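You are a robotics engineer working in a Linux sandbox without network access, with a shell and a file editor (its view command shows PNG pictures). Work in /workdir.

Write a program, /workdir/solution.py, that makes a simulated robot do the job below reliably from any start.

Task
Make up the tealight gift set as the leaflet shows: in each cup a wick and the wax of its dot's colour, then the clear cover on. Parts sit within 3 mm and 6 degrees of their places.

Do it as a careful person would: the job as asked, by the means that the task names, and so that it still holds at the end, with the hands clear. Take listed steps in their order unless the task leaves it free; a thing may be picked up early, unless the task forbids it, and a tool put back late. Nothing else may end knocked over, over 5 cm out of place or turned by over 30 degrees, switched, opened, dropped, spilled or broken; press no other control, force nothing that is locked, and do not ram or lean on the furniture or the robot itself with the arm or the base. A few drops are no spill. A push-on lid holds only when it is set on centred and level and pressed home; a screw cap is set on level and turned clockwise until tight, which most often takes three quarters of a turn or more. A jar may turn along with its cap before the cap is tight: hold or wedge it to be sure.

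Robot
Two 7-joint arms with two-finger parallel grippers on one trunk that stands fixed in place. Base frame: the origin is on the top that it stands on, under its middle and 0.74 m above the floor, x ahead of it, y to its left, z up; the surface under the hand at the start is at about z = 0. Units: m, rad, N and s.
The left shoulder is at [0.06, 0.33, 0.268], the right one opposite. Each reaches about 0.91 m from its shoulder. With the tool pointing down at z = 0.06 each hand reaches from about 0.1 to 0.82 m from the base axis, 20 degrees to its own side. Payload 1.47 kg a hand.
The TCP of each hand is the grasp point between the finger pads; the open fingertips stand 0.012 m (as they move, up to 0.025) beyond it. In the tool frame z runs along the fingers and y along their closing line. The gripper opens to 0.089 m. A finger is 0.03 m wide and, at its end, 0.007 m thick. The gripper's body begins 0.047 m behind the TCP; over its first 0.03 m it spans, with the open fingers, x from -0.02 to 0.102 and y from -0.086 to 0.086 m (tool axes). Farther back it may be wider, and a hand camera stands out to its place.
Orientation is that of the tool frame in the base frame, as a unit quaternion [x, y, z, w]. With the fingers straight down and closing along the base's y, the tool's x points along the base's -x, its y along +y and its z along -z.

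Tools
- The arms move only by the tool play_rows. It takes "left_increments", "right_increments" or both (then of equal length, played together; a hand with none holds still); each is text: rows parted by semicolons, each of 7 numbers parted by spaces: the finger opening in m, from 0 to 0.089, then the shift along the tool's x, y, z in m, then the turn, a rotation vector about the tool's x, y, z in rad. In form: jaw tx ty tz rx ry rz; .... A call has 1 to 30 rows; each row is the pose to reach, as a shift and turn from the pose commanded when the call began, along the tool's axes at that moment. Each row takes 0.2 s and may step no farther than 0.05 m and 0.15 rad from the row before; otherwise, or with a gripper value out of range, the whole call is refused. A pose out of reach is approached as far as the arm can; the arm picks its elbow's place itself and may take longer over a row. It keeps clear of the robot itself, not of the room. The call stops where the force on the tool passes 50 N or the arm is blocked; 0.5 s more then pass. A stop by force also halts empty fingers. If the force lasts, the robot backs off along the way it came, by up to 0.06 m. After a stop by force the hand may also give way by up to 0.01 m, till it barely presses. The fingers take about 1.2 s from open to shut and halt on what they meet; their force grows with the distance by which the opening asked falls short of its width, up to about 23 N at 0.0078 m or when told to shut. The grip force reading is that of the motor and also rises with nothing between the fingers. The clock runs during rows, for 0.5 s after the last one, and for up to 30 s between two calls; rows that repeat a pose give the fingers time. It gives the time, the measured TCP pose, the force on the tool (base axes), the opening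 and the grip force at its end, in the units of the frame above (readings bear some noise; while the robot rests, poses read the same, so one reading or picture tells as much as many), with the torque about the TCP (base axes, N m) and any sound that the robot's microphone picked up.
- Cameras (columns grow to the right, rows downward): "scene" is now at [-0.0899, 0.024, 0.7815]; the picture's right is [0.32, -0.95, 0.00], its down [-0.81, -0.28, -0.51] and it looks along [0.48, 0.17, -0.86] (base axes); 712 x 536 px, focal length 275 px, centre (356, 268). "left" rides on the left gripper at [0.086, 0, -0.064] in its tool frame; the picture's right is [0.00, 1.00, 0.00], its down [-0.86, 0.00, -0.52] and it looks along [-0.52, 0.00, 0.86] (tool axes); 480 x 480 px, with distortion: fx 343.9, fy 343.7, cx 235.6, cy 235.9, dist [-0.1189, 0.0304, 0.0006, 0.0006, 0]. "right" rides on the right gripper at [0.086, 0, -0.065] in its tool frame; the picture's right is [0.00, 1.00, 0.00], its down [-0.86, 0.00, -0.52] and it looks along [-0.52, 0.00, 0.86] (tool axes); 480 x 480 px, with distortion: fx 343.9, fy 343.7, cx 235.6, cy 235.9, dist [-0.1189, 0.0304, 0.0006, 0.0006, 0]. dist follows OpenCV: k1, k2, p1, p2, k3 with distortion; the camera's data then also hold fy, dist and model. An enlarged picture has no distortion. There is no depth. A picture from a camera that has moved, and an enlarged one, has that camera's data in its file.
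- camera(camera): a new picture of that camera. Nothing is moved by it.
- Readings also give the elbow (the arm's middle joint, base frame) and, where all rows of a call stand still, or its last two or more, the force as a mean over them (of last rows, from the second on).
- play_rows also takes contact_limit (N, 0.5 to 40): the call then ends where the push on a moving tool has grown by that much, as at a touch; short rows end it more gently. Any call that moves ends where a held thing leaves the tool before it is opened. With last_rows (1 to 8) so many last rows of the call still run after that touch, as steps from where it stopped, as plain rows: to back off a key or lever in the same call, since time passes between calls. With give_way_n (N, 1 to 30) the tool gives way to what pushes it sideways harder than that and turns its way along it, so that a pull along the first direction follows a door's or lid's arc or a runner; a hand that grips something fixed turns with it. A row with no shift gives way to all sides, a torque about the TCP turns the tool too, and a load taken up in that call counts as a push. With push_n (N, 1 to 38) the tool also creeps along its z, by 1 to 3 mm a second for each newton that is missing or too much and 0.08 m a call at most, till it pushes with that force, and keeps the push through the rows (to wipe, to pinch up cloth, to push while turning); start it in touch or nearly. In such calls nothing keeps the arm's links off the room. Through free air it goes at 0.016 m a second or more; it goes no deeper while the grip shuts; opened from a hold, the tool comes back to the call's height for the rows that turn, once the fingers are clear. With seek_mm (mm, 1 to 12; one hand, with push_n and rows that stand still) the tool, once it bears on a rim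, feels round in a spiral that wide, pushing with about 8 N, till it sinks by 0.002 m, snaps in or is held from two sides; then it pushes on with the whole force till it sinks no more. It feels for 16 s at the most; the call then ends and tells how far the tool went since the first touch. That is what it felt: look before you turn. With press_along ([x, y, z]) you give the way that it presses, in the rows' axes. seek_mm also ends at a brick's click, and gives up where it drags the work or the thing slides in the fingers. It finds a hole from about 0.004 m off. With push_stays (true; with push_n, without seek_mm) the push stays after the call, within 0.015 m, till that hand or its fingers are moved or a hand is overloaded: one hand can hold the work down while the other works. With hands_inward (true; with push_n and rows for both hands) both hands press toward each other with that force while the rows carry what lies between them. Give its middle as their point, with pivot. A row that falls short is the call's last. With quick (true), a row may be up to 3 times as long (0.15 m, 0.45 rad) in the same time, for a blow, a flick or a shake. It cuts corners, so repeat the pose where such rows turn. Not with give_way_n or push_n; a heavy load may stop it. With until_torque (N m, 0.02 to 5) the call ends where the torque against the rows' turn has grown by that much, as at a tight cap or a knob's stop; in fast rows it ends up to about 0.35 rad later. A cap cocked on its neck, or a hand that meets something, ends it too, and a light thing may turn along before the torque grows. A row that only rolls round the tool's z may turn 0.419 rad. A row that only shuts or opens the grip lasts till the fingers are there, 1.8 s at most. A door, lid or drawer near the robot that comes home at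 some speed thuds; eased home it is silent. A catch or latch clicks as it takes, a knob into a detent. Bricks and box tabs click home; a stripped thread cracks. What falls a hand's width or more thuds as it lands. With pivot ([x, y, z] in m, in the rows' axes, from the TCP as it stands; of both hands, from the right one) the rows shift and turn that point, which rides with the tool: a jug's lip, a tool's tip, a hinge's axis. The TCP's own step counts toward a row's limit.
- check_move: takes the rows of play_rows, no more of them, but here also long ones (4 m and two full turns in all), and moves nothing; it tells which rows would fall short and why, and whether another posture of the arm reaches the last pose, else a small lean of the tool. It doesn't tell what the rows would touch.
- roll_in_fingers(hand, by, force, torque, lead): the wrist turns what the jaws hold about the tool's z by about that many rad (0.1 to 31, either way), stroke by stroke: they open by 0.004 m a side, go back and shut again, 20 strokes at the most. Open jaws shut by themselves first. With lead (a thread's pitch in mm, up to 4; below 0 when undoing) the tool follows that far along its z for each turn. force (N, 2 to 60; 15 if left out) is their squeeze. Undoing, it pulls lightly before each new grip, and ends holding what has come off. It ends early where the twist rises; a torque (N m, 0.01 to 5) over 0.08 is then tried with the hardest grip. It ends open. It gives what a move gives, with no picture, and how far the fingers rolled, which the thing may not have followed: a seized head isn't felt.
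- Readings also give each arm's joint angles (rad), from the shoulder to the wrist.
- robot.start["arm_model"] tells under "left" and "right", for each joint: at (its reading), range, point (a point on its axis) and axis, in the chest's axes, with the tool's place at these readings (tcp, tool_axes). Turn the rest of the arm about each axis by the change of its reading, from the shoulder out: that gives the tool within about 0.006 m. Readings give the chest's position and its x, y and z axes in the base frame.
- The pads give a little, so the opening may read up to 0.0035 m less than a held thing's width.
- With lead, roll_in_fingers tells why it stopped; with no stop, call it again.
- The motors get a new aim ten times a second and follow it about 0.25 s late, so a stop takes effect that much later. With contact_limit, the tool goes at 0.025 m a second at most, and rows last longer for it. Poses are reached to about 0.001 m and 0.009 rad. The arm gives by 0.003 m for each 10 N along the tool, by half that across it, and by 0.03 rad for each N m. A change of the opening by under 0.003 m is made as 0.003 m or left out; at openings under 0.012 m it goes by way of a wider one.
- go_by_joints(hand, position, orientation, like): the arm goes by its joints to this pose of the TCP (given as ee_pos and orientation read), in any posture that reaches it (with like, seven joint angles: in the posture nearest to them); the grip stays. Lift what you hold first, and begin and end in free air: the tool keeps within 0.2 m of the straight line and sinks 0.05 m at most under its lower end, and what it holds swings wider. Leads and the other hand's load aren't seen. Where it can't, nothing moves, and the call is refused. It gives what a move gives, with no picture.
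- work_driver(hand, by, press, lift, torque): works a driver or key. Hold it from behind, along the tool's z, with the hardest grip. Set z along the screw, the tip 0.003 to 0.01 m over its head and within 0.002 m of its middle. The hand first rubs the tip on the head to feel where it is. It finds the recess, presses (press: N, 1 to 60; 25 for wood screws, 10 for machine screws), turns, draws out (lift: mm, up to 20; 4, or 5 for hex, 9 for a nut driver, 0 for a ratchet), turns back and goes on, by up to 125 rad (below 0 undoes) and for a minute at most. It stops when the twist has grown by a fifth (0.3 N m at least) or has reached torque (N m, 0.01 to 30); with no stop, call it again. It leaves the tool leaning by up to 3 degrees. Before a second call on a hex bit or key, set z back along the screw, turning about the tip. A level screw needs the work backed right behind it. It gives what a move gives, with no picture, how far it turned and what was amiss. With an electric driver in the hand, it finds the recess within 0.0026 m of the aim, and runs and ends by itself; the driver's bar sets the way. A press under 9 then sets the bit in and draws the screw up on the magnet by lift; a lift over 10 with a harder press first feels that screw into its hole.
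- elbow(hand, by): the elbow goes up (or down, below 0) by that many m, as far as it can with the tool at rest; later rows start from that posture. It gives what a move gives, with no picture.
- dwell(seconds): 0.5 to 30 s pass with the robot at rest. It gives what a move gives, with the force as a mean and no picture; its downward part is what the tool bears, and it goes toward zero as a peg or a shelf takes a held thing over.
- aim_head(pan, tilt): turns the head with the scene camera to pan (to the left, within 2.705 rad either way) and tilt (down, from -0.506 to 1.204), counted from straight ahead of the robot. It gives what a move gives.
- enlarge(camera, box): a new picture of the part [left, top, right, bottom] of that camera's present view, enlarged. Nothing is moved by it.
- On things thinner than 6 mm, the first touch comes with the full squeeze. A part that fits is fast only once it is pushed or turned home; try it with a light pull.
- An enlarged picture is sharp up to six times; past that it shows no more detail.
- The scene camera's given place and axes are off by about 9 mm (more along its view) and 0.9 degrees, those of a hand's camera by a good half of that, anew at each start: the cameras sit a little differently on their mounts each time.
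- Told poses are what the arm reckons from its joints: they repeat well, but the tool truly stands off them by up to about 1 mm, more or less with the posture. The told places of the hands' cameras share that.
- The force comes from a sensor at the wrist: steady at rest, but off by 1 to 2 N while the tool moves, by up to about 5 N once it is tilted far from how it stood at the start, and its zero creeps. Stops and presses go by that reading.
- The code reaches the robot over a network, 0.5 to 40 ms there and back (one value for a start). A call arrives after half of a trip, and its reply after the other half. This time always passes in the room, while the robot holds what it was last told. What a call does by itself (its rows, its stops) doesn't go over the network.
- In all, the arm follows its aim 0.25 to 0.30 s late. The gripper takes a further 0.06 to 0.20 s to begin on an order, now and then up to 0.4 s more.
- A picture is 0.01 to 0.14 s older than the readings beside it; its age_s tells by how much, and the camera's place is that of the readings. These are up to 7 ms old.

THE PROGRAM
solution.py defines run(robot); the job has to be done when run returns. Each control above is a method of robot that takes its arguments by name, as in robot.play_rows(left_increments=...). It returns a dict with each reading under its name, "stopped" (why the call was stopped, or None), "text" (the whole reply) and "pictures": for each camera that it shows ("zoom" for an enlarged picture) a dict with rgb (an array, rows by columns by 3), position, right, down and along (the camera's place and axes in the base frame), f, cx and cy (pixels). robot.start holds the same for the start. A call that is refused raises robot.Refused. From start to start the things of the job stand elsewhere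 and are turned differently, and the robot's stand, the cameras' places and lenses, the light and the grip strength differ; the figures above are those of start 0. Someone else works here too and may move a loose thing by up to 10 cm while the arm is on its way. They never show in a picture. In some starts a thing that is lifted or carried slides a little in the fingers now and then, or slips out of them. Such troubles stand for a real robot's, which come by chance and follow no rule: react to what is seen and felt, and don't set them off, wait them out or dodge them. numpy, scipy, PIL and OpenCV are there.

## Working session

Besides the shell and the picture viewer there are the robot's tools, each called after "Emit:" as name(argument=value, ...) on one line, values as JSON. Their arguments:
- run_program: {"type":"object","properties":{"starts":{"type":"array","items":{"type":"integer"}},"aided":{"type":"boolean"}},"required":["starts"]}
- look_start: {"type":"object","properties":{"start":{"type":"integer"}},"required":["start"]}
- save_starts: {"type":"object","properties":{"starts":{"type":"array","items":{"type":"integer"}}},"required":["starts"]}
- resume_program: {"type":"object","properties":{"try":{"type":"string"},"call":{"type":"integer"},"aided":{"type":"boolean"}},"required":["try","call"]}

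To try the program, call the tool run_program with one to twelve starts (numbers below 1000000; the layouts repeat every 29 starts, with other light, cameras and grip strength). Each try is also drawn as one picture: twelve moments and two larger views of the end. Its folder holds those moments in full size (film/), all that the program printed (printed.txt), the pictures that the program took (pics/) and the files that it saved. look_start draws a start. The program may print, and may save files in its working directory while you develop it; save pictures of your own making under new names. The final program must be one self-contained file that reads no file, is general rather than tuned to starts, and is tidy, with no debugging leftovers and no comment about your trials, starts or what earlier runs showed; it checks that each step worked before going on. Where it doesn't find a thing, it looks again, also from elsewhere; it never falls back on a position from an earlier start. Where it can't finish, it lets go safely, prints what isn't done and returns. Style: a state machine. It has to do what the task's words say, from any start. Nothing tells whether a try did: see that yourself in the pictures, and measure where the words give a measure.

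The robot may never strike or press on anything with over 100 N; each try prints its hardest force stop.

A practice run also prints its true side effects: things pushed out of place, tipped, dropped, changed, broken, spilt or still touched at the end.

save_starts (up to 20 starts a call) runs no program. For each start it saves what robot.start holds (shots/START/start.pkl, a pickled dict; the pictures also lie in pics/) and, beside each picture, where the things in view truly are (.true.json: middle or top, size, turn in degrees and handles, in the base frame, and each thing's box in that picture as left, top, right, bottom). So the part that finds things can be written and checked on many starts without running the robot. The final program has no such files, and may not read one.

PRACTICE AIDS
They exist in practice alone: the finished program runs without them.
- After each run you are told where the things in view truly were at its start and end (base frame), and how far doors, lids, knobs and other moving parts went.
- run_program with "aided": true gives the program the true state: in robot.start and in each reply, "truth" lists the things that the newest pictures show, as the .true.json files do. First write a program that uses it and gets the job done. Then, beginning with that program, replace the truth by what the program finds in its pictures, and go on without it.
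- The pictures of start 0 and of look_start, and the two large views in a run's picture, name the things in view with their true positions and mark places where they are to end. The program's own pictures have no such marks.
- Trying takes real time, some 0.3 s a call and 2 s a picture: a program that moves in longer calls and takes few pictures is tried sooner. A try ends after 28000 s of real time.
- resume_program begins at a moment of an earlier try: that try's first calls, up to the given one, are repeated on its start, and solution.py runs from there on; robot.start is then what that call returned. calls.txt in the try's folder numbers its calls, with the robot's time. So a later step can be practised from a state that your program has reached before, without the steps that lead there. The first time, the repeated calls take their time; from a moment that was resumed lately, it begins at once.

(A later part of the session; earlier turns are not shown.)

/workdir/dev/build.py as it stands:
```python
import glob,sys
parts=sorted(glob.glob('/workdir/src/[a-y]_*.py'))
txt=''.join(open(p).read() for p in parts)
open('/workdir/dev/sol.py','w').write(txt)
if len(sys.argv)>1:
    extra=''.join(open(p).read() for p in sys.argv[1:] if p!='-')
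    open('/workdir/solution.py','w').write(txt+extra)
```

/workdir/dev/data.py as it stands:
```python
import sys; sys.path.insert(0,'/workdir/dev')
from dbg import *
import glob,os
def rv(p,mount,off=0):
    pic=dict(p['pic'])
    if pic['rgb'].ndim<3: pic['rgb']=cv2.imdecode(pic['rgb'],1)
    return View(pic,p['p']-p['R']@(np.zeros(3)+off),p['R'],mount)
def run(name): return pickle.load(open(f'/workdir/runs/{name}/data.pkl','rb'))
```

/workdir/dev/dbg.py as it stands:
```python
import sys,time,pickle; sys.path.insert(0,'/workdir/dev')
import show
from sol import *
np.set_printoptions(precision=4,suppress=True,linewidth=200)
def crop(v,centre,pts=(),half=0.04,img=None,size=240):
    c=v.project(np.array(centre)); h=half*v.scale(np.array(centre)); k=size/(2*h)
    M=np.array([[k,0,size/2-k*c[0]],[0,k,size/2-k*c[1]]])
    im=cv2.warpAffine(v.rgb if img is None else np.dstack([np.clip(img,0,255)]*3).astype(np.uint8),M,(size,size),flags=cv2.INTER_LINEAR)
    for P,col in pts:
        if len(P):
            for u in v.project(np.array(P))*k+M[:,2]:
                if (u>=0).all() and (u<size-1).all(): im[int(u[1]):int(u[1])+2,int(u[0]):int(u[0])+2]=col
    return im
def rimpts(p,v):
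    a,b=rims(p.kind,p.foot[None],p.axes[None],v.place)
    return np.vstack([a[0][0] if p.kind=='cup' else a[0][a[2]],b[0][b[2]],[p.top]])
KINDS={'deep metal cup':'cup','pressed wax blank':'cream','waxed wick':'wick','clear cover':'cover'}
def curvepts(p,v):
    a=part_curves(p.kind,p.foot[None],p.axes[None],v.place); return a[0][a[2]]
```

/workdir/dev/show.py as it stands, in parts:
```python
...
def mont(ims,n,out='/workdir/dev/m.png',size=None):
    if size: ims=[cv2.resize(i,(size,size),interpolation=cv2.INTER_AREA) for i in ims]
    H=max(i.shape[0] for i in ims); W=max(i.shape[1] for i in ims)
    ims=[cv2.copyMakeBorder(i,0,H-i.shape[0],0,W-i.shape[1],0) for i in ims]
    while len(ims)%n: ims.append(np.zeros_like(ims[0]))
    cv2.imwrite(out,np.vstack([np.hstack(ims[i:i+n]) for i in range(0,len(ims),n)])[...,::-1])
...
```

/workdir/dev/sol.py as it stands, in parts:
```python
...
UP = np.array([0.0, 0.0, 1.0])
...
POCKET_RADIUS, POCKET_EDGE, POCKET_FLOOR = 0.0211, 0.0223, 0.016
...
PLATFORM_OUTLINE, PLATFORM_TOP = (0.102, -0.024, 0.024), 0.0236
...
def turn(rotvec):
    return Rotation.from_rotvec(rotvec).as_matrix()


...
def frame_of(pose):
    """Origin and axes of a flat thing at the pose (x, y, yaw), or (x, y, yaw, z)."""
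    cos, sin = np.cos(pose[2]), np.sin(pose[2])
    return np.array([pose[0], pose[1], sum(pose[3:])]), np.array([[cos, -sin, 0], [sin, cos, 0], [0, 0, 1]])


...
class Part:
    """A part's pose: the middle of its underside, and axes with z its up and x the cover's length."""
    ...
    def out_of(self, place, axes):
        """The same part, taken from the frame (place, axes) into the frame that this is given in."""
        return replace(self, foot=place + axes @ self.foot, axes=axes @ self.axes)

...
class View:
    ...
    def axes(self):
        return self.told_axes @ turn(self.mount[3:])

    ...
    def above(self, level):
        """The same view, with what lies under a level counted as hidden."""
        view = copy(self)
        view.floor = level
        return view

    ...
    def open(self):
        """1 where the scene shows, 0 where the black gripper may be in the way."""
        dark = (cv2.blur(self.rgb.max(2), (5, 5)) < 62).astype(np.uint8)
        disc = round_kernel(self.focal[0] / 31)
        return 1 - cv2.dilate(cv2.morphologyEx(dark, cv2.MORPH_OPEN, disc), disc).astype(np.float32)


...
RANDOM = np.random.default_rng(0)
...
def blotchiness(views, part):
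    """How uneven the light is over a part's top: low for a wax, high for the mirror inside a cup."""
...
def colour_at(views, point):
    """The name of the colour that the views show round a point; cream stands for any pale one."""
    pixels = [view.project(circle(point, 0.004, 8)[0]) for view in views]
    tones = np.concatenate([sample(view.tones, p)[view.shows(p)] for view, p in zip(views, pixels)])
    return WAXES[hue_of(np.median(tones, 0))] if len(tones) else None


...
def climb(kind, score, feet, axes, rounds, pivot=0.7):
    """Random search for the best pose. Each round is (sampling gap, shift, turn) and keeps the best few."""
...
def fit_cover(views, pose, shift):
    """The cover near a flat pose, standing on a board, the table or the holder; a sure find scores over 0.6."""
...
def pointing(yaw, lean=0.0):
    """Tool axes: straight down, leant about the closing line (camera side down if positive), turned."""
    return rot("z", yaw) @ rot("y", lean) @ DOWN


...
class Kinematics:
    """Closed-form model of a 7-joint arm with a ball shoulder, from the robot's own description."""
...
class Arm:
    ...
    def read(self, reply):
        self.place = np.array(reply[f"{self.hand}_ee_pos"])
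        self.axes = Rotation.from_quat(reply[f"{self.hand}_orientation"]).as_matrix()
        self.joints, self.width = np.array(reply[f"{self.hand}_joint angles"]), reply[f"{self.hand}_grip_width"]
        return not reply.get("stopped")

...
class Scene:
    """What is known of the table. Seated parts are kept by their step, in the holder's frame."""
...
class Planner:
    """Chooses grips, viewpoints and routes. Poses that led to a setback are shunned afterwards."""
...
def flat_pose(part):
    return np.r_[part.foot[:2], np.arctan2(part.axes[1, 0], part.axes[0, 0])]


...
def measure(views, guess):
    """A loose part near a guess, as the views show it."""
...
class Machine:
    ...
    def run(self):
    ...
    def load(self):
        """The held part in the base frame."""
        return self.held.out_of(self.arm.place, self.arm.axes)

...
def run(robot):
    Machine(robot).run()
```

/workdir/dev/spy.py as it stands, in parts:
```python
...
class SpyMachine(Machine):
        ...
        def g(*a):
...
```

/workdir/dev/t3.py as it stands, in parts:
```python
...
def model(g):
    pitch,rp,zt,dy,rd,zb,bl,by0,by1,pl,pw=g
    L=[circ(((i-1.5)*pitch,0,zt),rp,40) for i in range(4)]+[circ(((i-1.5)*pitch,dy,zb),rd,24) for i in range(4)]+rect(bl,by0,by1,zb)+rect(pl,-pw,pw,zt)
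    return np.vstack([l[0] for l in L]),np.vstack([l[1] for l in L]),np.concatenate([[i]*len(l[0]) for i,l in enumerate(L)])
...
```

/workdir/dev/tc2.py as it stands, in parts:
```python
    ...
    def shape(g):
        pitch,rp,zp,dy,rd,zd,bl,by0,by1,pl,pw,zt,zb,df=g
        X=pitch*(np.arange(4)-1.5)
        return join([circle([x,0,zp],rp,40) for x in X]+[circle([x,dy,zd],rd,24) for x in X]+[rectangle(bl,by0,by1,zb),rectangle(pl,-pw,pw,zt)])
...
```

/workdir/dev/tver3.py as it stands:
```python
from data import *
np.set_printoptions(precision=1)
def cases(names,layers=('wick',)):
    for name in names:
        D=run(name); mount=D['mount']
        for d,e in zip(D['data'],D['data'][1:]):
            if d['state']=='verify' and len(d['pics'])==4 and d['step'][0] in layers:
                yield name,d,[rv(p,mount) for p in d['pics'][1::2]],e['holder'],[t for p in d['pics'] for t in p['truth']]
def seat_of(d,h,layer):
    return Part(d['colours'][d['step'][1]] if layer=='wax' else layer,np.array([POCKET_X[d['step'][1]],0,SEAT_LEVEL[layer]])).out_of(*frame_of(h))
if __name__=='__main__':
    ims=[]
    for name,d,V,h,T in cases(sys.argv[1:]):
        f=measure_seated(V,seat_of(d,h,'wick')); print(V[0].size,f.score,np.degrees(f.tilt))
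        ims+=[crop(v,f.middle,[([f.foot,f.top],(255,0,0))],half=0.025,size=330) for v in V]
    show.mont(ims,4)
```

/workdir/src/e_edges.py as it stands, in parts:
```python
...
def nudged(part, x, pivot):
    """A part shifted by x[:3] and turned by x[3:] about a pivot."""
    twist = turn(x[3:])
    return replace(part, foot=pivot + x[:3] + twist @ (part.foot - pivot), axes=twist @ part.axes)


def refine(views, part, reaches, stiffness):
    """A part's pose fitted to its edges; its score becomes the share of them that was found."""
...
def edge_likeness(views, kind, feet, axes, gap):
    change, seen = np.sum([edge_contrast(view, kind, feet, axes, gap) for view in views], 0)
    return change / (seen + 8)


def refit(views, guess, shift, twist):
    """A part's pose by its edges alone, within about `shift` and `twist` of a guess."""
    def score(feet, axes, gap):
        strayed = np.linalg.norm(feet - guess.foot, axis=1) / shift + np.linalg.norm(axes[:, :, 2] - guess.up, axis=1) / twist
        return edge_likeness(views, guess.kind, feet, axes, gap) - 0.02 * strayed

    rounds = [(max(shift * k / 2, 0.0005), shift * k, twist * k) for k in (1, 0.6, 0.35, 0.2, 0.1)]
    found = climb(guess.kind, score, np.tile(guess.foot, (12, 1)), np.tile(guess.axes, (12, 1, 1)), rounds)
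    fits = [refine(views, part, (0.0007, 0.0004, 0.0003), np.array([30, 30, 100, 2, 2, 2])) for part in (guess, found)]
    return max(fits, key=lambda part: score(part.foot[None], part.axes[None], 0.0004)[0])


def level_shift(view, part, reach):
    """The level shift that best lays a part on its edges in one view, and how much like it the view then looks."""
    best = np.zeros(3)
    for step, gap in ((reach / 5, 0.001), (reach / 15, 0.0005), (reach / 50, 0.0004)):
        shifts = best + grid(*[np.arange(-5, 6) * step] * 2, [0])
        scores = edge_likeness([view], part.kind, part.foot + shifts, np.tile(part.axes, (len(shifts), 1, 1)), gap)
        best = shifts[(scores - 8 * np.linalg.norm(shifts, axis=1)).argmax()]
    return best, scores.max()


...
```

```bash
cd /workdir && python3 - <<'E'
p='src/e_edges.py'; s=open(p).read()
old=s[s.index('def refit('):s.index('def level_shift')]
new='''def refit(views, guess, shift, twist):
    """A part's pose by its edges alone, within about `shift` and `twist` of a guess; a sure find scores over 0.5."""
    def score(feet, axes, gap):
        strayed = np.linalg.norm(feet - guess.foot, axis=1) / shift + np.linalg.norm(axes[:, :, 2] - guess.up, axis=1) / twist
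        return edge_likeness(views, guess.kind, feet, axes, gap) - 0.02 * strayed

    moves = RANDOM.uniform(-1, 1, (2, 2000, 3))
    rounds = [(max(shift * k / 2, 0.0004), shift * k, twist * k) for k in (0.6, 0.35, 0.2, 0.1)]
    found = climb(guess.kind, score, guess.foot + moves[0] * shift, turn(moves[1] * twist) @ guess.axes, rounds)
    fits = [refine(views, part, (0.0007, 0.0004, 0.0003), np.array([30, 30, 100, 2, 2, 2])) for part in (guess, found)]
    best = max(fits, key=lambda part: score(part.foot[None], part.axes[None], 0.0004)[0])
    return replace(best, score=edge_likeness(views, best.kind, best.foot[None], best.axes[None], 0.0004)[0])


'''
s=s.replace(old,new)
open(p,'w').write(s)
E
cd dev; python3 build.py; cat > tver5.py <<'E'
from tver3 import *
N=['013_start116','013_start117','013_start126']
for test,layer,lev in (('wick','wick',PLATFORM_TOP),('wick','cup',PLATFORM_TOP),('wick','wax',0.045),('cup','cup',0.0266),('cup','wick',0.0266),('cup','wax',0.0266),('wax','wax',0.036),('wax','wick',0.036),('wax','cup',0.036)):
  R=[]; t=time.time()
  for name,d,V,h,T in cases(N,(layer,)):
    s=seat_of(d,h,test); V=[v.above(lev) for v in V]
    s2=nudged(s,RANDOM.normal(size=6)*[0.0005,0.0005,0,0.02,0.02,0],s.foot)
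    f=refit(V,s2,0.002,0.08)
    R.append((f.score,np.degrees(f.tilt),np.linalg.norm(f.top-s.top)*1000,np.linalg.norm(f.middle-s.middle)*1000))
  R=np.array(R); np.set_printoptions(precision=2); print(test,'on',layer,len(R),'min',R.min(0),'max',R.max(0),round((time.time()-t)/len(R),1))
np.set_printoptions(precision=1)
for name in N:
    D=run(name)
    for d in D['data']:
        if d['state']=='locate' and len(d['pics'])==4:
            V=[rv(p,D['mount']) for p in d['pics']]; T=[t for p in d['pics'] for t in p['truth'] if t['name']=='waxed wick']
            a=measure(V[::2],Part(*d['part'])); b=measure(V[1::2],a); c=refit(V[1::2],a,0.003,0.12); e=refit(V[1::2],b,0.002,0.08)
            x=min(T,key=lambda t:np.linalg.norm(a.middle-t['centre']))
            print(name[-3:],x['tilt'],*[f"| {(f.middle-x['centre'])*1000} t{np.degrees(f.tilt):.0f} s{f.score:.2f}" for f in (a,b,c,e)])
E
python3 tver5.py
```

```text
wick on wick 11 min [0.68 0.33 0.55 0.47] max [0.79 0.69 2.01 1.91] 1.0
wick on cup 12 min [0.16 1.04 0.59 0.55] max [ 0.31 11.94  6.25  4.39] 0.9
wick on wax 8 min [0.36 0.31 0.43 0.39] max [0.76 1.99 2.09 2.12] 0.7
cup on cup 12 min [0.79 0.6  0.62 0.52] max [0.87 1.38 1.17 1.12] 1.0
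cup on wick 11 min [0.79 0.8  0.58 0.65] max [0.88 1.55 1.2  1.18] 1.1
cup on wax 8 min [0.64 1.27 2.2  2.23] max [0.72 7.61 3.41 3.43] 1.2
wax on wax 8 min [0.71 0.25 0.29 0.09] max [0.9  0.96 1.05 0.97] 1.2
wax on wick 11 min [0.46 2.9  2.77 2.08] max [ 0.6  10.67  5.77  5.14] 1.1
wax on cup 12 min [0.35 2.22 3.49 2.49] max [0.59 9.7  5.63 5.26] 0.9
116 0 | [-0.1 -0.4  0. ] t0 s0.85 | [-0.4 -1.   0. ] t0 s0.84 | [ 0.1 -0.6  0.3] t0 s0.85 | [ 0.1 -0.7  0.4] t0 s0.85
116 0 | [-0.4  0.5  0. ] t0 s0.68 | [-0.7 -0.1  0. ] t0 s0.72 | [-0.1 -0.7  0.8] t0 s0.85 | [-0.1 -0.7  0.8] t0 s0.85
116 0 | [-0.3 -0.4  0. ] t0 s0.77 | [-0.7 -0.8  0. ] t0 s0.77 | [ 0.2 -0.3  0.9] t0 s0.84 | [ 0.2 -0.4  0.9] t0 s0.84
116 0 | [0.  0.6 0. ] t0 s0.82 | [0.6 0.1 0. ] t0 s0.80 | [0.1 0.1 0.8] t0 s0.87 | [0.1 0.1 0.7] t0 s0.88
116 0 | [-0.2 -0.1  0. ] t0 s0.87 | [-0.7 -1.   0. ] t0 s0.84 | [-0.5 -0.7  1. ] t0 s0.88 | [-0.5 -0.7  1. ] t0 s0.88
117 0 | [-0.2  0.6  0. ] t0 s0.81 | [-0.6  0.3  0. ] t0 s0.80 | [-0.3  0.2  0.5] t0 s0.80 | [-0.3  0.2  0.5] t0 s0.80
117 39 | [-0.2 -0.5  0.8] t36 s0.77 | [ 0.3 -0.   0.6] t37 s0.85 | [-0.1 -0.2  0.2] t37 s0.76 | [-0.1 -0.2  0.2] t37 s0.76
117 0 | [-0.5  0.2  0. ] t0 s0.89 | [-0.5  0.5  0. ] t0 s0.87 | [-0.4 -0.1  0.6] t0 s0.89 | [-0.4 -0.1  0.6] t0 s0.89
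117 51 | [-0.6 -3.6 -1.1] t60 s0.81 | [-0.5 -0.5  0.9] t50 s0.85 | [-0.8 -3.8 -3. ] t64 s0.65 | [-0.6  0.1  0.3] t51 s0.75
117 0 | [-0.   0.3  0. ] t0 s0.80 | [-0.4  0.2  0. ] t0 s0.80 | [-0.4  0.2  0.6] t0 s0.88 | [-0.4  0.2  0.6] t0 s0.88
117 99 | [-0.4  0.1  1.7] t95 s0.84 | [-0.4  0.4  0.9] t98 s0.84 | [-0.   0.4  0.2] t99 s0.73 | [0.  0.4 0.2] t99 s0.74
117 99 | [-0.7  0.6  2.5] t93 s0.88 | [-0.9  0.8  0.9] t98 s0.91 | [0.  0.7 0. ] t96 s0.76 | [-0.7  0.5  0.2] t99 s0.80
117 99 | [ 0.5 -0.3  1.8] t95 s0.85 | [-1.6 -0.4  1.1] t97 s0.91 | [-0.9 -0.1  0.5] t99 s0.82 | [-0.9 -0.2  0.7] t99 s0.82
117 99 | [0.2 0.7 1.7] t95 s0.90 | [0.4 0.6 1.7] t95 s0.92 | [-0.2  0.2  0.3] t99 s0.81 | [-0.2  0.2  0.3] t99 s0.80
126 0 | [-0.8  0.3  0. ] t0 s0.75 | [-0.1 -0.9  0. ] t0 s0.77 | [-0.4 -0.1  0.8] t0 s0.74 | [-0.4 -0.1  0.9] t0 s0.76
126 0 | [-0.5  0.2  0. ] t0 s0.88 | [-0.2 -0.4  0. ] t0 s0.89 | [-0.6 -0.4  0.5] t0 s0.86 | [-0.6 -0.4  0.6] t0 s0.86
126 0 | [-0.2 -0.2  0. ] t0 s0.69 | [-0.5 -1.   0. ] t0 s0.73 | [ 0.  -0.7  1.5] t0 s0.75 | [-0.  -0.7  1.7] t0 s0.74
126 50 | [-1.1 -3.3  0.5] t52 s0.86 | [-1.2 -2.6  1. ] t49 s0.87 | [-1.1 -3.1 -0.1] t51 s0.69 | [-0.8 -0.5  1.8] t51 s0.72
126 0 | [-0.3 -0.1  0. ] t0 s0.87 | [-0.5 -0.2  0. ] t0 s0.84 | [-0.3 -0.4  0.9] t0 s0.89 | [-0.3 -0.4  0.8] t0 s0.88
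```

```bash
cd /workdir/dev && cat tplan.py; cat > tly.py <<'E'
from data import *
np.set_printoptions(precision=2)
D=run('013_start117'); st=D['start']
sc=Scene(holder=np.array([0.25,-0.2,0.0,0]),obstacles=[]); pl=Planner(Kinematics(st,'left'),sc)
for xy in [(0.25,0.1),(0.34,0.38),(0.25,0.55),(0.45,0.3),(0.5,0.0),(0.45,0.6)]:
    print(xy,end=' ')
    for yaw in np.linspace(0,2*np.pi,12,endpoint=False):
        best=[l for l in (0.15,0.3,0.45,0.6,0.75,0.9,1.05) if pl.model.best(np.r_[xy,0.03],pointing(yaw,l))[1]<25]
        best2=[l for l in (0.15,0.3,0.45,0.6) if pl.model.best(np.r_[xy,0.03],pointing(yaw+np.pi,-l))[1]<25]
        print(f'{np.degrees(yaw):.0f}:{max(best,default=0):.2f}/{max(best2,default=0):.2f}',end=' ')
    print()
E
python3 tly.py
```

```text
import sys; sys.path.insert(0,'dev')
from dbg import *
import os
np.set_printoptions(precision=2)
C={int(k[9:]):v[:2] for k,v in pickle.load(open('dev/cal2.pkl','rb')).items() if k.startswith('008')}
cv2.setNumThreads(1)
def scene_of(s):
    f=f'dev/scene{s}.pkl'; D=show.load(s); mount,h=C[s]
    if not os.path.exists(f):
        P=[]
        for t in D['things']:
            k=KINDS.get(t['name'])
            if not k: continue
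            c=np.array(t['centre'])
            if k=='cover': P.append((k,c-UP*0.023,rot('z',np.radians(t['yaw']))))
            elif not t['tilt']: P.append((k,c-UP*SIZES[k][1]/2,np.eye(3)))
            else:
                W=[View(d['pic'],mount) for d in D['data'] if d['tag']=='part' and d['extra']['centre']==t['centre']] or V
                if k=='wick': p=max((fit_wick(W,g) for g in wick_guesses(W,c[:2]+np.array([[-.035,-.035],[.035,.035]]),3,lambda p:p[...,0]<0)),key=lambda p:p.score-5*np.linalg.norm(p.middle-c))
                else: p=max((fit_round(W,kk,c[:2]) for kk in ([k] if k=='cup' else WAXES)),key=lambda p:p.score)
                p=settled(p); P.append((k,p.foot,p.axes))
        pickle.dump(P,open(f,'wb'))
    sc=Scene(np.r_[h,0]); sc.loose=[Part(*p) for p in pickle.load(open(f,'rb'))]
    for t in D['things']:
        pose=np.r_[t['centre'][:2],np.radians(t['yaw'])]
        if 'board' in t['name']: sc.boards.append((pose,t['size'][0]/2,t['size'][1]/2))
    T={n:[np.r_[t['centre'][:2],np.radians(t['yaw'])] for t in D['things'] if n in t['name']][0] for n in('leaflet','basket')}
    ya=T['basket'].copy()
    sc.obstacles=[heap(T['leaflet']+[0.004,0,0],*np.add(LEAFLET,0.007),0,LEAFLET_TOP/LEAFLET[1],LEAFLET_TOP+0.01),heap(T['basket'],*np.add(BASKET,0.001),BASKET_RIM+0.002,1.3,BASKET_LOAD)]
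    return D,sc
def gdesc(g): return f'lean{np.degrees(np.arctan2(g.up[0],-g.up[2])):.0f}'
class FV:
    def __init__(s,p): s.place=p.place+p.axes@CAMERA_PLACE
def looks(pl,point):
    now=Pose(np.array([.3,.3,.2]),pointing(np.pi)); V=[]; c=[]
    for _ in range(2):
        now=pl.viewpoint(point,hand_spheres(WIDE_OPEN),now,V); c.append(now.cost)
        if now.joints is None: return 'NO VIEW '
        V.append(FV(now))
    a=np.arccos(unit(V[0].place-point)@unit(V[1].place-point))
    return f'VIEW c{c[0]:.1f},{c[1]:.1f} a{a:.2f} ' if a<0.55 or max(c)>3 else ''
def job(s):
    D,sc=scene_of(s); pl=Planner(Kinematics(D['start'],'left'),sc); out=[f'--- {s} {sc.holder}']
    order=np.argsort(columns(placed(sc.holder,POCKETS)))
    for k,layer in (('cup','cup'),('wick','wick'),('cream','wax'),('cover','cover')):
        for i,p in zip(order,sorted([p for p in sc.loose if p.kind==k],key=lambda p:p.tilt)):
            t=time.time(); seat=Part(k,np.array([0 if k=='cover' else POCKET_X[i],0,SEAT_LEVEL[layer]])); sw=seat.out_of(*frame_of(sc.holder))
            pose=pl.picking(p,sw); line=f'{k} {(p.middle*1000).round().astype(int)} t{np.degrees(p.tilt):.0f} '+looks(pl,p.middle)+(looks(pl,sw.middle) if k=='cup' else '')
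            if pose.joints is not None:
                g=squeezed(p.into(pose.place,pose.axes)); sc.loose.remove(p)
                line+=f'pick tool{np.degrees(np.arccos(-pose.axes[2,2])):.0f} c{pose.cost:.1f} q{pose.joints[3]:.2f} {gdesc(g)} top{(g.top[::2]*1000).round()} '
                q=pl.seating(sw,g)
                if q.joints is None:
                    q=pl.setting_down(sc.free_spots(),g)
                    line+='NO RELAY' if q.joints is None else f'relay tool{np.degrees(np.arccos(-q.axes[2,2])):.0f} c{q.cost:.1f} tilt{np.degrees(g.out_of(q.place,q.axes).tilt):.0f}'
                else: line+=f'seat c{q.cost:.1f} q{q.joints[3]:.2f}'
            else: line+='NO PICK'; q=pose
            sc.seated[(layer,i)]=seat
            if 'seat' not in line or 'VIEW' in line or q.cost>2.5 or pose.cost>2 or max(q.joints[3],pose.joints[3])>3.06 or abs(g.up[0])>0.5: out.append(line+f' {time.time()-t:.0f}s')
    return out
if __name__=='__main__':
    import multiprocessing as mp
    with mp.Pool(2) as pool:
        for o in pool.imap(job,[int(a) for a in sys.argv[1:]] or list(C)): print('\n'.join(o),flush=True)
(0.25, 0.1) 0:1.05/0.60 30:1.05/0.60 60:1.05/0.60 90:0.30/0.30 120:0.15/0.15 150:0.15/0.15 180:1.05/0.60 210:1.05/0.60 240:1.05/0.60 270:1.05/0.60 300:1.05/0.60 330:1.05/0.60 
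(0.34, 0.38) 0:1.05/0.60 30:1.05/0.60 60:1.05/0.60 90:1.05/0.60 120:1.05/0.60 150:0.30/0.30 180:0.15/0.15 210:0.15/0.15 240:1.05/0.60 270:1.05/0.60 300:1.05/0.60 330:1.05/0.60 
(0.25, 0.55) 0:1.05/0.60 30:1.05/0.60 60:1.05/0.60 90:1.05/0.60 120:1.05/0.60 150:1.05/0.60 180:1.05/0.60 210:0.15/0.15 240:0.15/0.15 270:0.30/0.30 300:1.05/0.60 330:1.05/0.60 
(0.45, 0.3) 0:1.05/0.60 30:1.05/0.60 60:1.05/0.60 90:1.05/0.60 120:1.05/0.60 150:0.30/0.30 180:0.30/0.30 210:0.30/0.30 240:1.05/0.60 270:1.05/0.60 300:1.05/0.60 330:1.05/0.60 
(0.5, 0.0) 0:0.75/0.60 30:1.05/0.60 60:1.05/0.60 90:1.05/0.60 120:0.45/0.45 150:0.45/0.45 180:0.60/0.60 210:1.05/0.60 240:1.05/0.60 270:0.90/0.60 300:0.60/0.60 330:0.60/0.60 
(0.45, 0.6) 0:1.05/0.60 30:0.90/0.60 60:1.05/0.60 90:1.05/0.60 120:1.05/0.60 150:1.05/0.60 180:0.45/0.45 210:0.30/0.30 240:0.45/0.30 270:1.05/0.60 300:1.05/0.60 330:1.05/0.60 
```

```bash
cd /workdir/dev && tail -14 ../runs/013_start126/log.txt | cut -c1-330; cat > tver6.py <<'E'
from tver3 import *
np.set_printoptions(precision=3)
N=['013_start116','013_start117','013_start126']
for layer in ('cup','wick','wax'):
    print(layer,np.array([blotchiness(V,seat_of(d,h,'wax')) for name,d,V,h,T in cases(N,(layer,))]))
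print([(d['colours'][d['step'][1]],colour_at(V,seat_of(d,h,'wax').top)) for name,d,V,h,T in cases(N,('wax',))])
D=run('013_start126')
for d,e in list(zip(D['data'],D['data'][1:])):
    if d['state']=='verify' and d['step'][0] in('cover','wax'):
        V=[rv(p,D['mount']).above(0.0266) for p in d['pics'] if not p['box']]
        s=Part('cover',UP*POCKET_FLOOR).out_of(*frame_of(e['holder'])); f=refit(V,s,0.002,0.03); g=fit_cover(V,flat_pose(s),0.002)
        print(d['step'],f.score,(f.top-s.top)*1000,np.degrees(f.tilt),'|',g.score,(g.top-s.top)*1000)
ims=[crop(v,f.top,[(curvepts(f,v),(255,0,0))],half=0.13,size=600) for v in V]; show.mont(ims,2)
E
python3 tver6.py
```

```text
[locate] ('cover', None) call 582 clock 948 real 1477 cpu 147
   located <cover [348.8 -25.7  32. ] up[0. 0. 1.] t0 s0.79 err[-1.2  0.3  0. ] t0> 
[grasp] ('cover', None) call 588 clock 958 real 1488 cpu 148
   pick [ 0.3487 -0.0311  0.0562] [ 0.0011  0.2955 -0.9553] 0.078 <cover [ 2.1 -0.  24.7] up[-0.3   0.   -0.96] t163 s0.79> 
   shift [0.0011 0.0003 0.    ] 0.687 
[carry] ('cover', None) call 599 clock 973 real 1510 cpu 148
   holder [ 0.1914  0.19    2.9144 -0.0004] 0.779 [([0.193, 0.194, 0.012], 167.0)]
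   held <cover [ 2.6  0.  24.9] up[-0.3  -0.   -0.95] t163 s0.79> <cover [ 1.   0.1 25.8] up[-0.29 -0.01 -0.96] t163 s0.99> world <cover [175.6 121.7 104. ] up[-0. -0.  1.] t0 s0.79 err[-0.4  0.7 -0. ] t0><cover [173.8 122.  103.5] up[0.   0.01 1.  ] t0 s0.99 err[-2.2  1.  -0.5] t0>
[insert] ('cover', None) call 603 clock 978 real 1521 cpu 149
   #607 play_rows stop: stopped in row 7 (left hand): the force on the tool changed by as much as was asked; the commanded pose now lies on the row's line [] p [0.1973, 0.1879, 0.0635] F [-0.9, -0.5, 1.2] w 0.0532 
   inserted [-0.0006 -0.0004 -0.0001] [0. 0. 0.] 
[verify] ('cover', None) call 610 clock 989 real 1539 cpu 149
   verify 0.427 <cover [191.9 189.6  38.4] up[-0.   -0.01  1.  ] t1 s0.73 err[-1.1  0.6 -0.6] t0> [ 0.7351 -0.3971 -0.8082] 
[finish] None call 618 clock 999 real 1552 cpu 150
cup [0.124 0.172 0.163 0.137 0.107 0.12  0.117 0.103 0.14  0.152 0.119 0.11 ]
wick [0.137 0.174 0.17  0.173 0.164 0.138 0.167 0.146 0.168 0.163 0.169]
wax [0.027 0.022 0.026 0.028 0.016 0.015 0.011 0.025]
[('teal', 'teal'), ('purple', 'purple'), ('cream', 'cream'), ('pink', 'pink'), ('teal', 'teal'), ('purple', 'purple'), ('cream', 'cream'), ('pink', 'pink')]
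('wax', 3) 0.2313442934478963 [-0.298  0.822 -2.179] 1.3035754074353034 | 0.06797353493965279 [ 3.875 -3.75  -0.414]
('wax', 2) 0.19345221112538194 [ 2.292  0.718 -0.512] 0.6163571912837124 | 0.09467321350460961 [0.688 3.312 0.067]
('wax', 1) 0.25840600678815917 [ 0.395 -1.352 -2.319] 0.6027623880417726 | 0.1478371942849984 [-2.25   1.125  0.056]
('wax', 0) 0.2752036605090001 [ 0.22  -1.066 -0.941] 0.6021853993592967 | 0.12104775320808843 [-0.75   3.5   -6.727]
('cover', None) 0.63380431528816 [ 0.735 -0.397 -0.808] 0.7151305669465565 | 0.7400104756257972 [ 0.5   -0.375 -0.182]
```

View /workdir/dev/m.png

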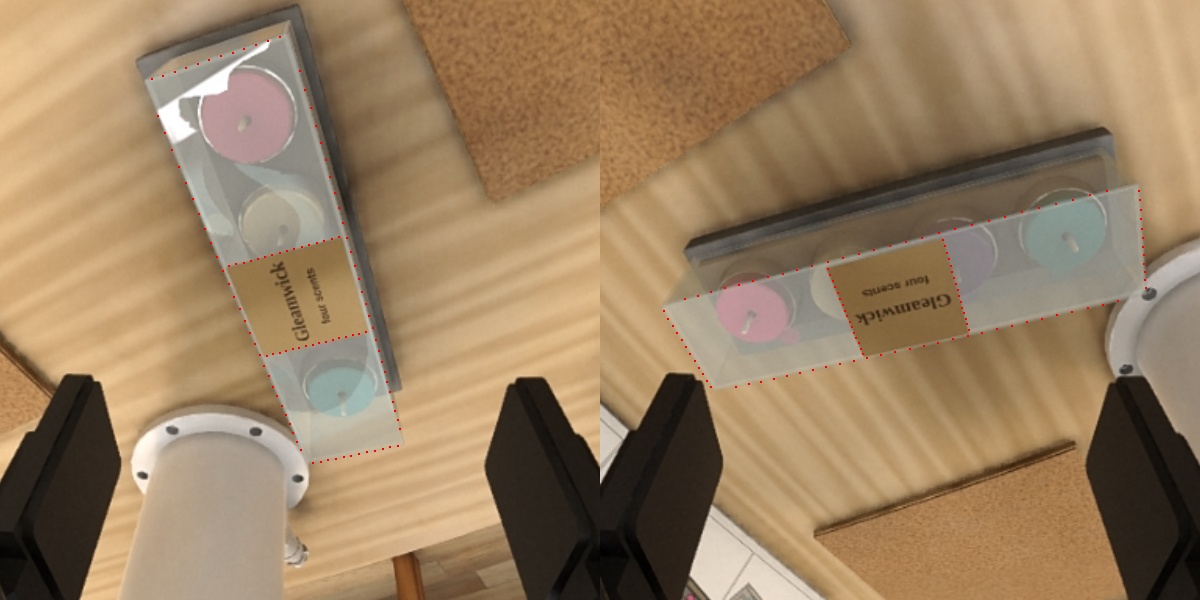

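```bash
cd /workdir && python3 - <<'E'
import json,glob
R={}
for f in sorted(glob.glob('shots/*/pics/*scene.true.json')):
    T=json.load(open(f)); T=T if isinstance(T,list) else T.get('things',T)
    s=int(f.split('/')[1])
    R[s]=[[t.get('yaw') for t in T if n in t['name']] for n in('cover','holder')]
print({s:(v[0],v[1]) for s,v in sorted(R.items()) if s<29})
print([t for t in T if 'cover' in t['name'] or 'holder' in t['name'] or 'leaflet' in t['name']])
E
ls runs/013_start126 runs/013_start126/film | head -30; ls dev/*.png | head -30
```

```text
{0: ([96.0], [-171.0]), 1: ([-90.0], [-6.0]), 2: ([-90.0], [105.0]), 3: ([-90.0], [-159.0]), 4: ([-90.0], [-90.0]), 5: ([-90.0], [159.0]), 6: ([-90.0], [-161.0]), 7: ([-90.0], [162.0]), 8: ([-90.0], [42.0]), 9: ([2.0], [-93.0]), 10: ([-90.0], [167.0]), 11: ([89.0], [-84.0]), 12: ([-90.0], [131.0]), 13: ([-88.0], [18.0]), 14: ([-89.0], [164.0]), 15: ([-90.0], [164.0]), 16: ([-87.0], [23.0]), 17: ([-15.0], [-37.0]), 18: ([-86.0], [-44.0]), 19: ([-90.0], [165.0]), 20: ([-91.0], [-170.0]), 21: ([-90.0], [2.0]), 22: ([-90.0], [179.0]), 23: ([-90.0], [-86.0]), 24: ([-90.0], [-177.0]), 25: ([-90.0], [-99.0]), 26: ([-91.0], [-165.0]), 27: ([-90.0], [-17.0]), 28: ([-93.0], [175.0])}
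[{'name': 'tealight holder', 'centre': [0.297, 0.11, 0.012], 'size': [0.22, 0.074, 0.024], 'yaw': -93.0, 'tilt': 0, 'foot_top_z': [0.0, 0.024], 'box': [294, 276, 379, 316]}, {'name': 'clear cover', 'centre': [0.406, -0.21, 0.032], 'size': [0.209, 0.053, 0.046], 'yaw': 2.0, 'tilt': 0, 'foot_top_z': [0.009, 0.055], 'box': [443, 236, 473, 310]}, {'name': 'gift set leaflet', 'centre': [0.594, 0.114, 0.133], 'size': [0.42, 0.193, 0.265], 'yaw': -97.0, 'tilt': 0, 'foot_top_z': [0.0, 0.265], 'box': [279, 119, 436, 252]}]
runs/013_start126:
calls.txt
data.pkl
film
film.png
log.txt
pics
printed.txt
solution.py

runs/013_start126/film:
00_0s.png
01_29s.png
02_76s.png
03_131s.png
04_174s.png
05_245s.png
06_303s.png
07_423s.png
08_523s.png
09_655s.png
10_905s.png
11_1005s.png
dev/m.png
dev/m1.png
dev/m2.png
dev/m3.png
```

```bash
cd /workdir/dev && python3 - <<'E'
from data import *
D=run('013_start126'); T=[t for d in D['data'] for p in d['pics'] for t in p['truth'] if 'leaflet' in t['name']][0]; print(T)
print([ (t['centre'],t['yaw']) for p in D['data'][-2]['pics']+D['data'][-3]['pics'] for t in p['truth'] if 'cover' in t['name']])
import glob
print(sorted(glob.glob('/workdir/runs/00[3-6]*/pics/*zoom*.png'))[:12])
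im=cv2.imread('/workdir/shots/9/pics/000_scene.png'); print(im.shape)
E
ls /workdir/runs/00[1-6]*/ | head -60
```

```text
{'name': 'gift set leaflet', 'centre': [0.529, 0.275, 0.133], 'size': [0.42, 0.193, 0.265], 'yaw': -92.0, 'tilt': 0, 'foot_top_z': [0.0, 0.265]}
[([0.193, 0.189, 0.039], -13.0), ([0.193, 0.189, 0.039], -13.0)]
['/workdir/runs/003_start0/pics/005_zoom.png', '/workdir/runs/003_start0/pics/010_zoom.png', '/workdir/runs/003_start0/pics/013_zoom.png', '/workdir/runs/003_start0/pics/017_zoom.png', '/workdir/runs/003_start0/pics/020_zoom.png', '/workdir/runs/003_start0/pics/028_zoom.png', '/workdir/runs/003_start0/pics/031_zoom.png', '/workdir/runs/003_start0/pics/032_zoom.png', '/workdir/runs/004_start0/pics/004_zoom.png', '/workdir/runs/004_start0/pics/008_zoom.png', '/workdir/runs/004_start0/pics/011_zoom.png', '/workdir/runs/004_start0/pics/014_zoom.png']
(536, 712, 3)
/workdir/runs/003_start0/:
calls.txt
cover.pkl
cover_right.png
cup.pkl
cup_left.png
cups.pkl
cups_left.png
cupz.pkl
cupz_zoom.png
film
film.png
holder.pkl
holder2.pkl
holder2_left.png
holder2z.pkl
holder2z_zoom.png
holder_left.png
holderz.pkl
holderz_zoom.png
leaf.pkl
leaf_zoom.png
leafh.pkl
leafh_right.png
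leafhz.pkl
leafhz2.pkl
leafhz2_zoom.png
leafhz_zoom.png
pics
printed.txt
s0.pkl
s0_scene.png
solution.py
wax.pkl
wax_right.png
waxz.pkl
waxz_zoom.png
wick.pkl
wick_left.png
wickz.pkl
wickz_zoom.png

/workdir/runs/004_start0/:
cal0.pkl
cal0.png
cal1.pkl
cal1.png
cal2.pkl
cal2.png
cal3.pkl
cal3.png
cal4.pkl
cal4.png
cal5.pkl
cal5.png
cal6.pkl
cal6.png
cal7.pkl
cal7.png
cal8.pkl
```

```bash
cd /workdir/runs/003_start0 && python3 - <<'E'
import cv2,numpy as np
ims=[cv2.imread(f) for f in('leaf_zoom.png','leafhz_zoom.png','leafhz2_zoom.png')]
print([i.shape for i in ims])
ims=[cv2.resize(i,(int(i.shape[1]*480/i.shape[0]),480)) for i in ims]
cv2.imwrite('/workdir/dev/m.png',np.hstack(ims))
E
```

```text
[(536, 712, 3), (480, 480, 3), (480, 480, 3)]
```

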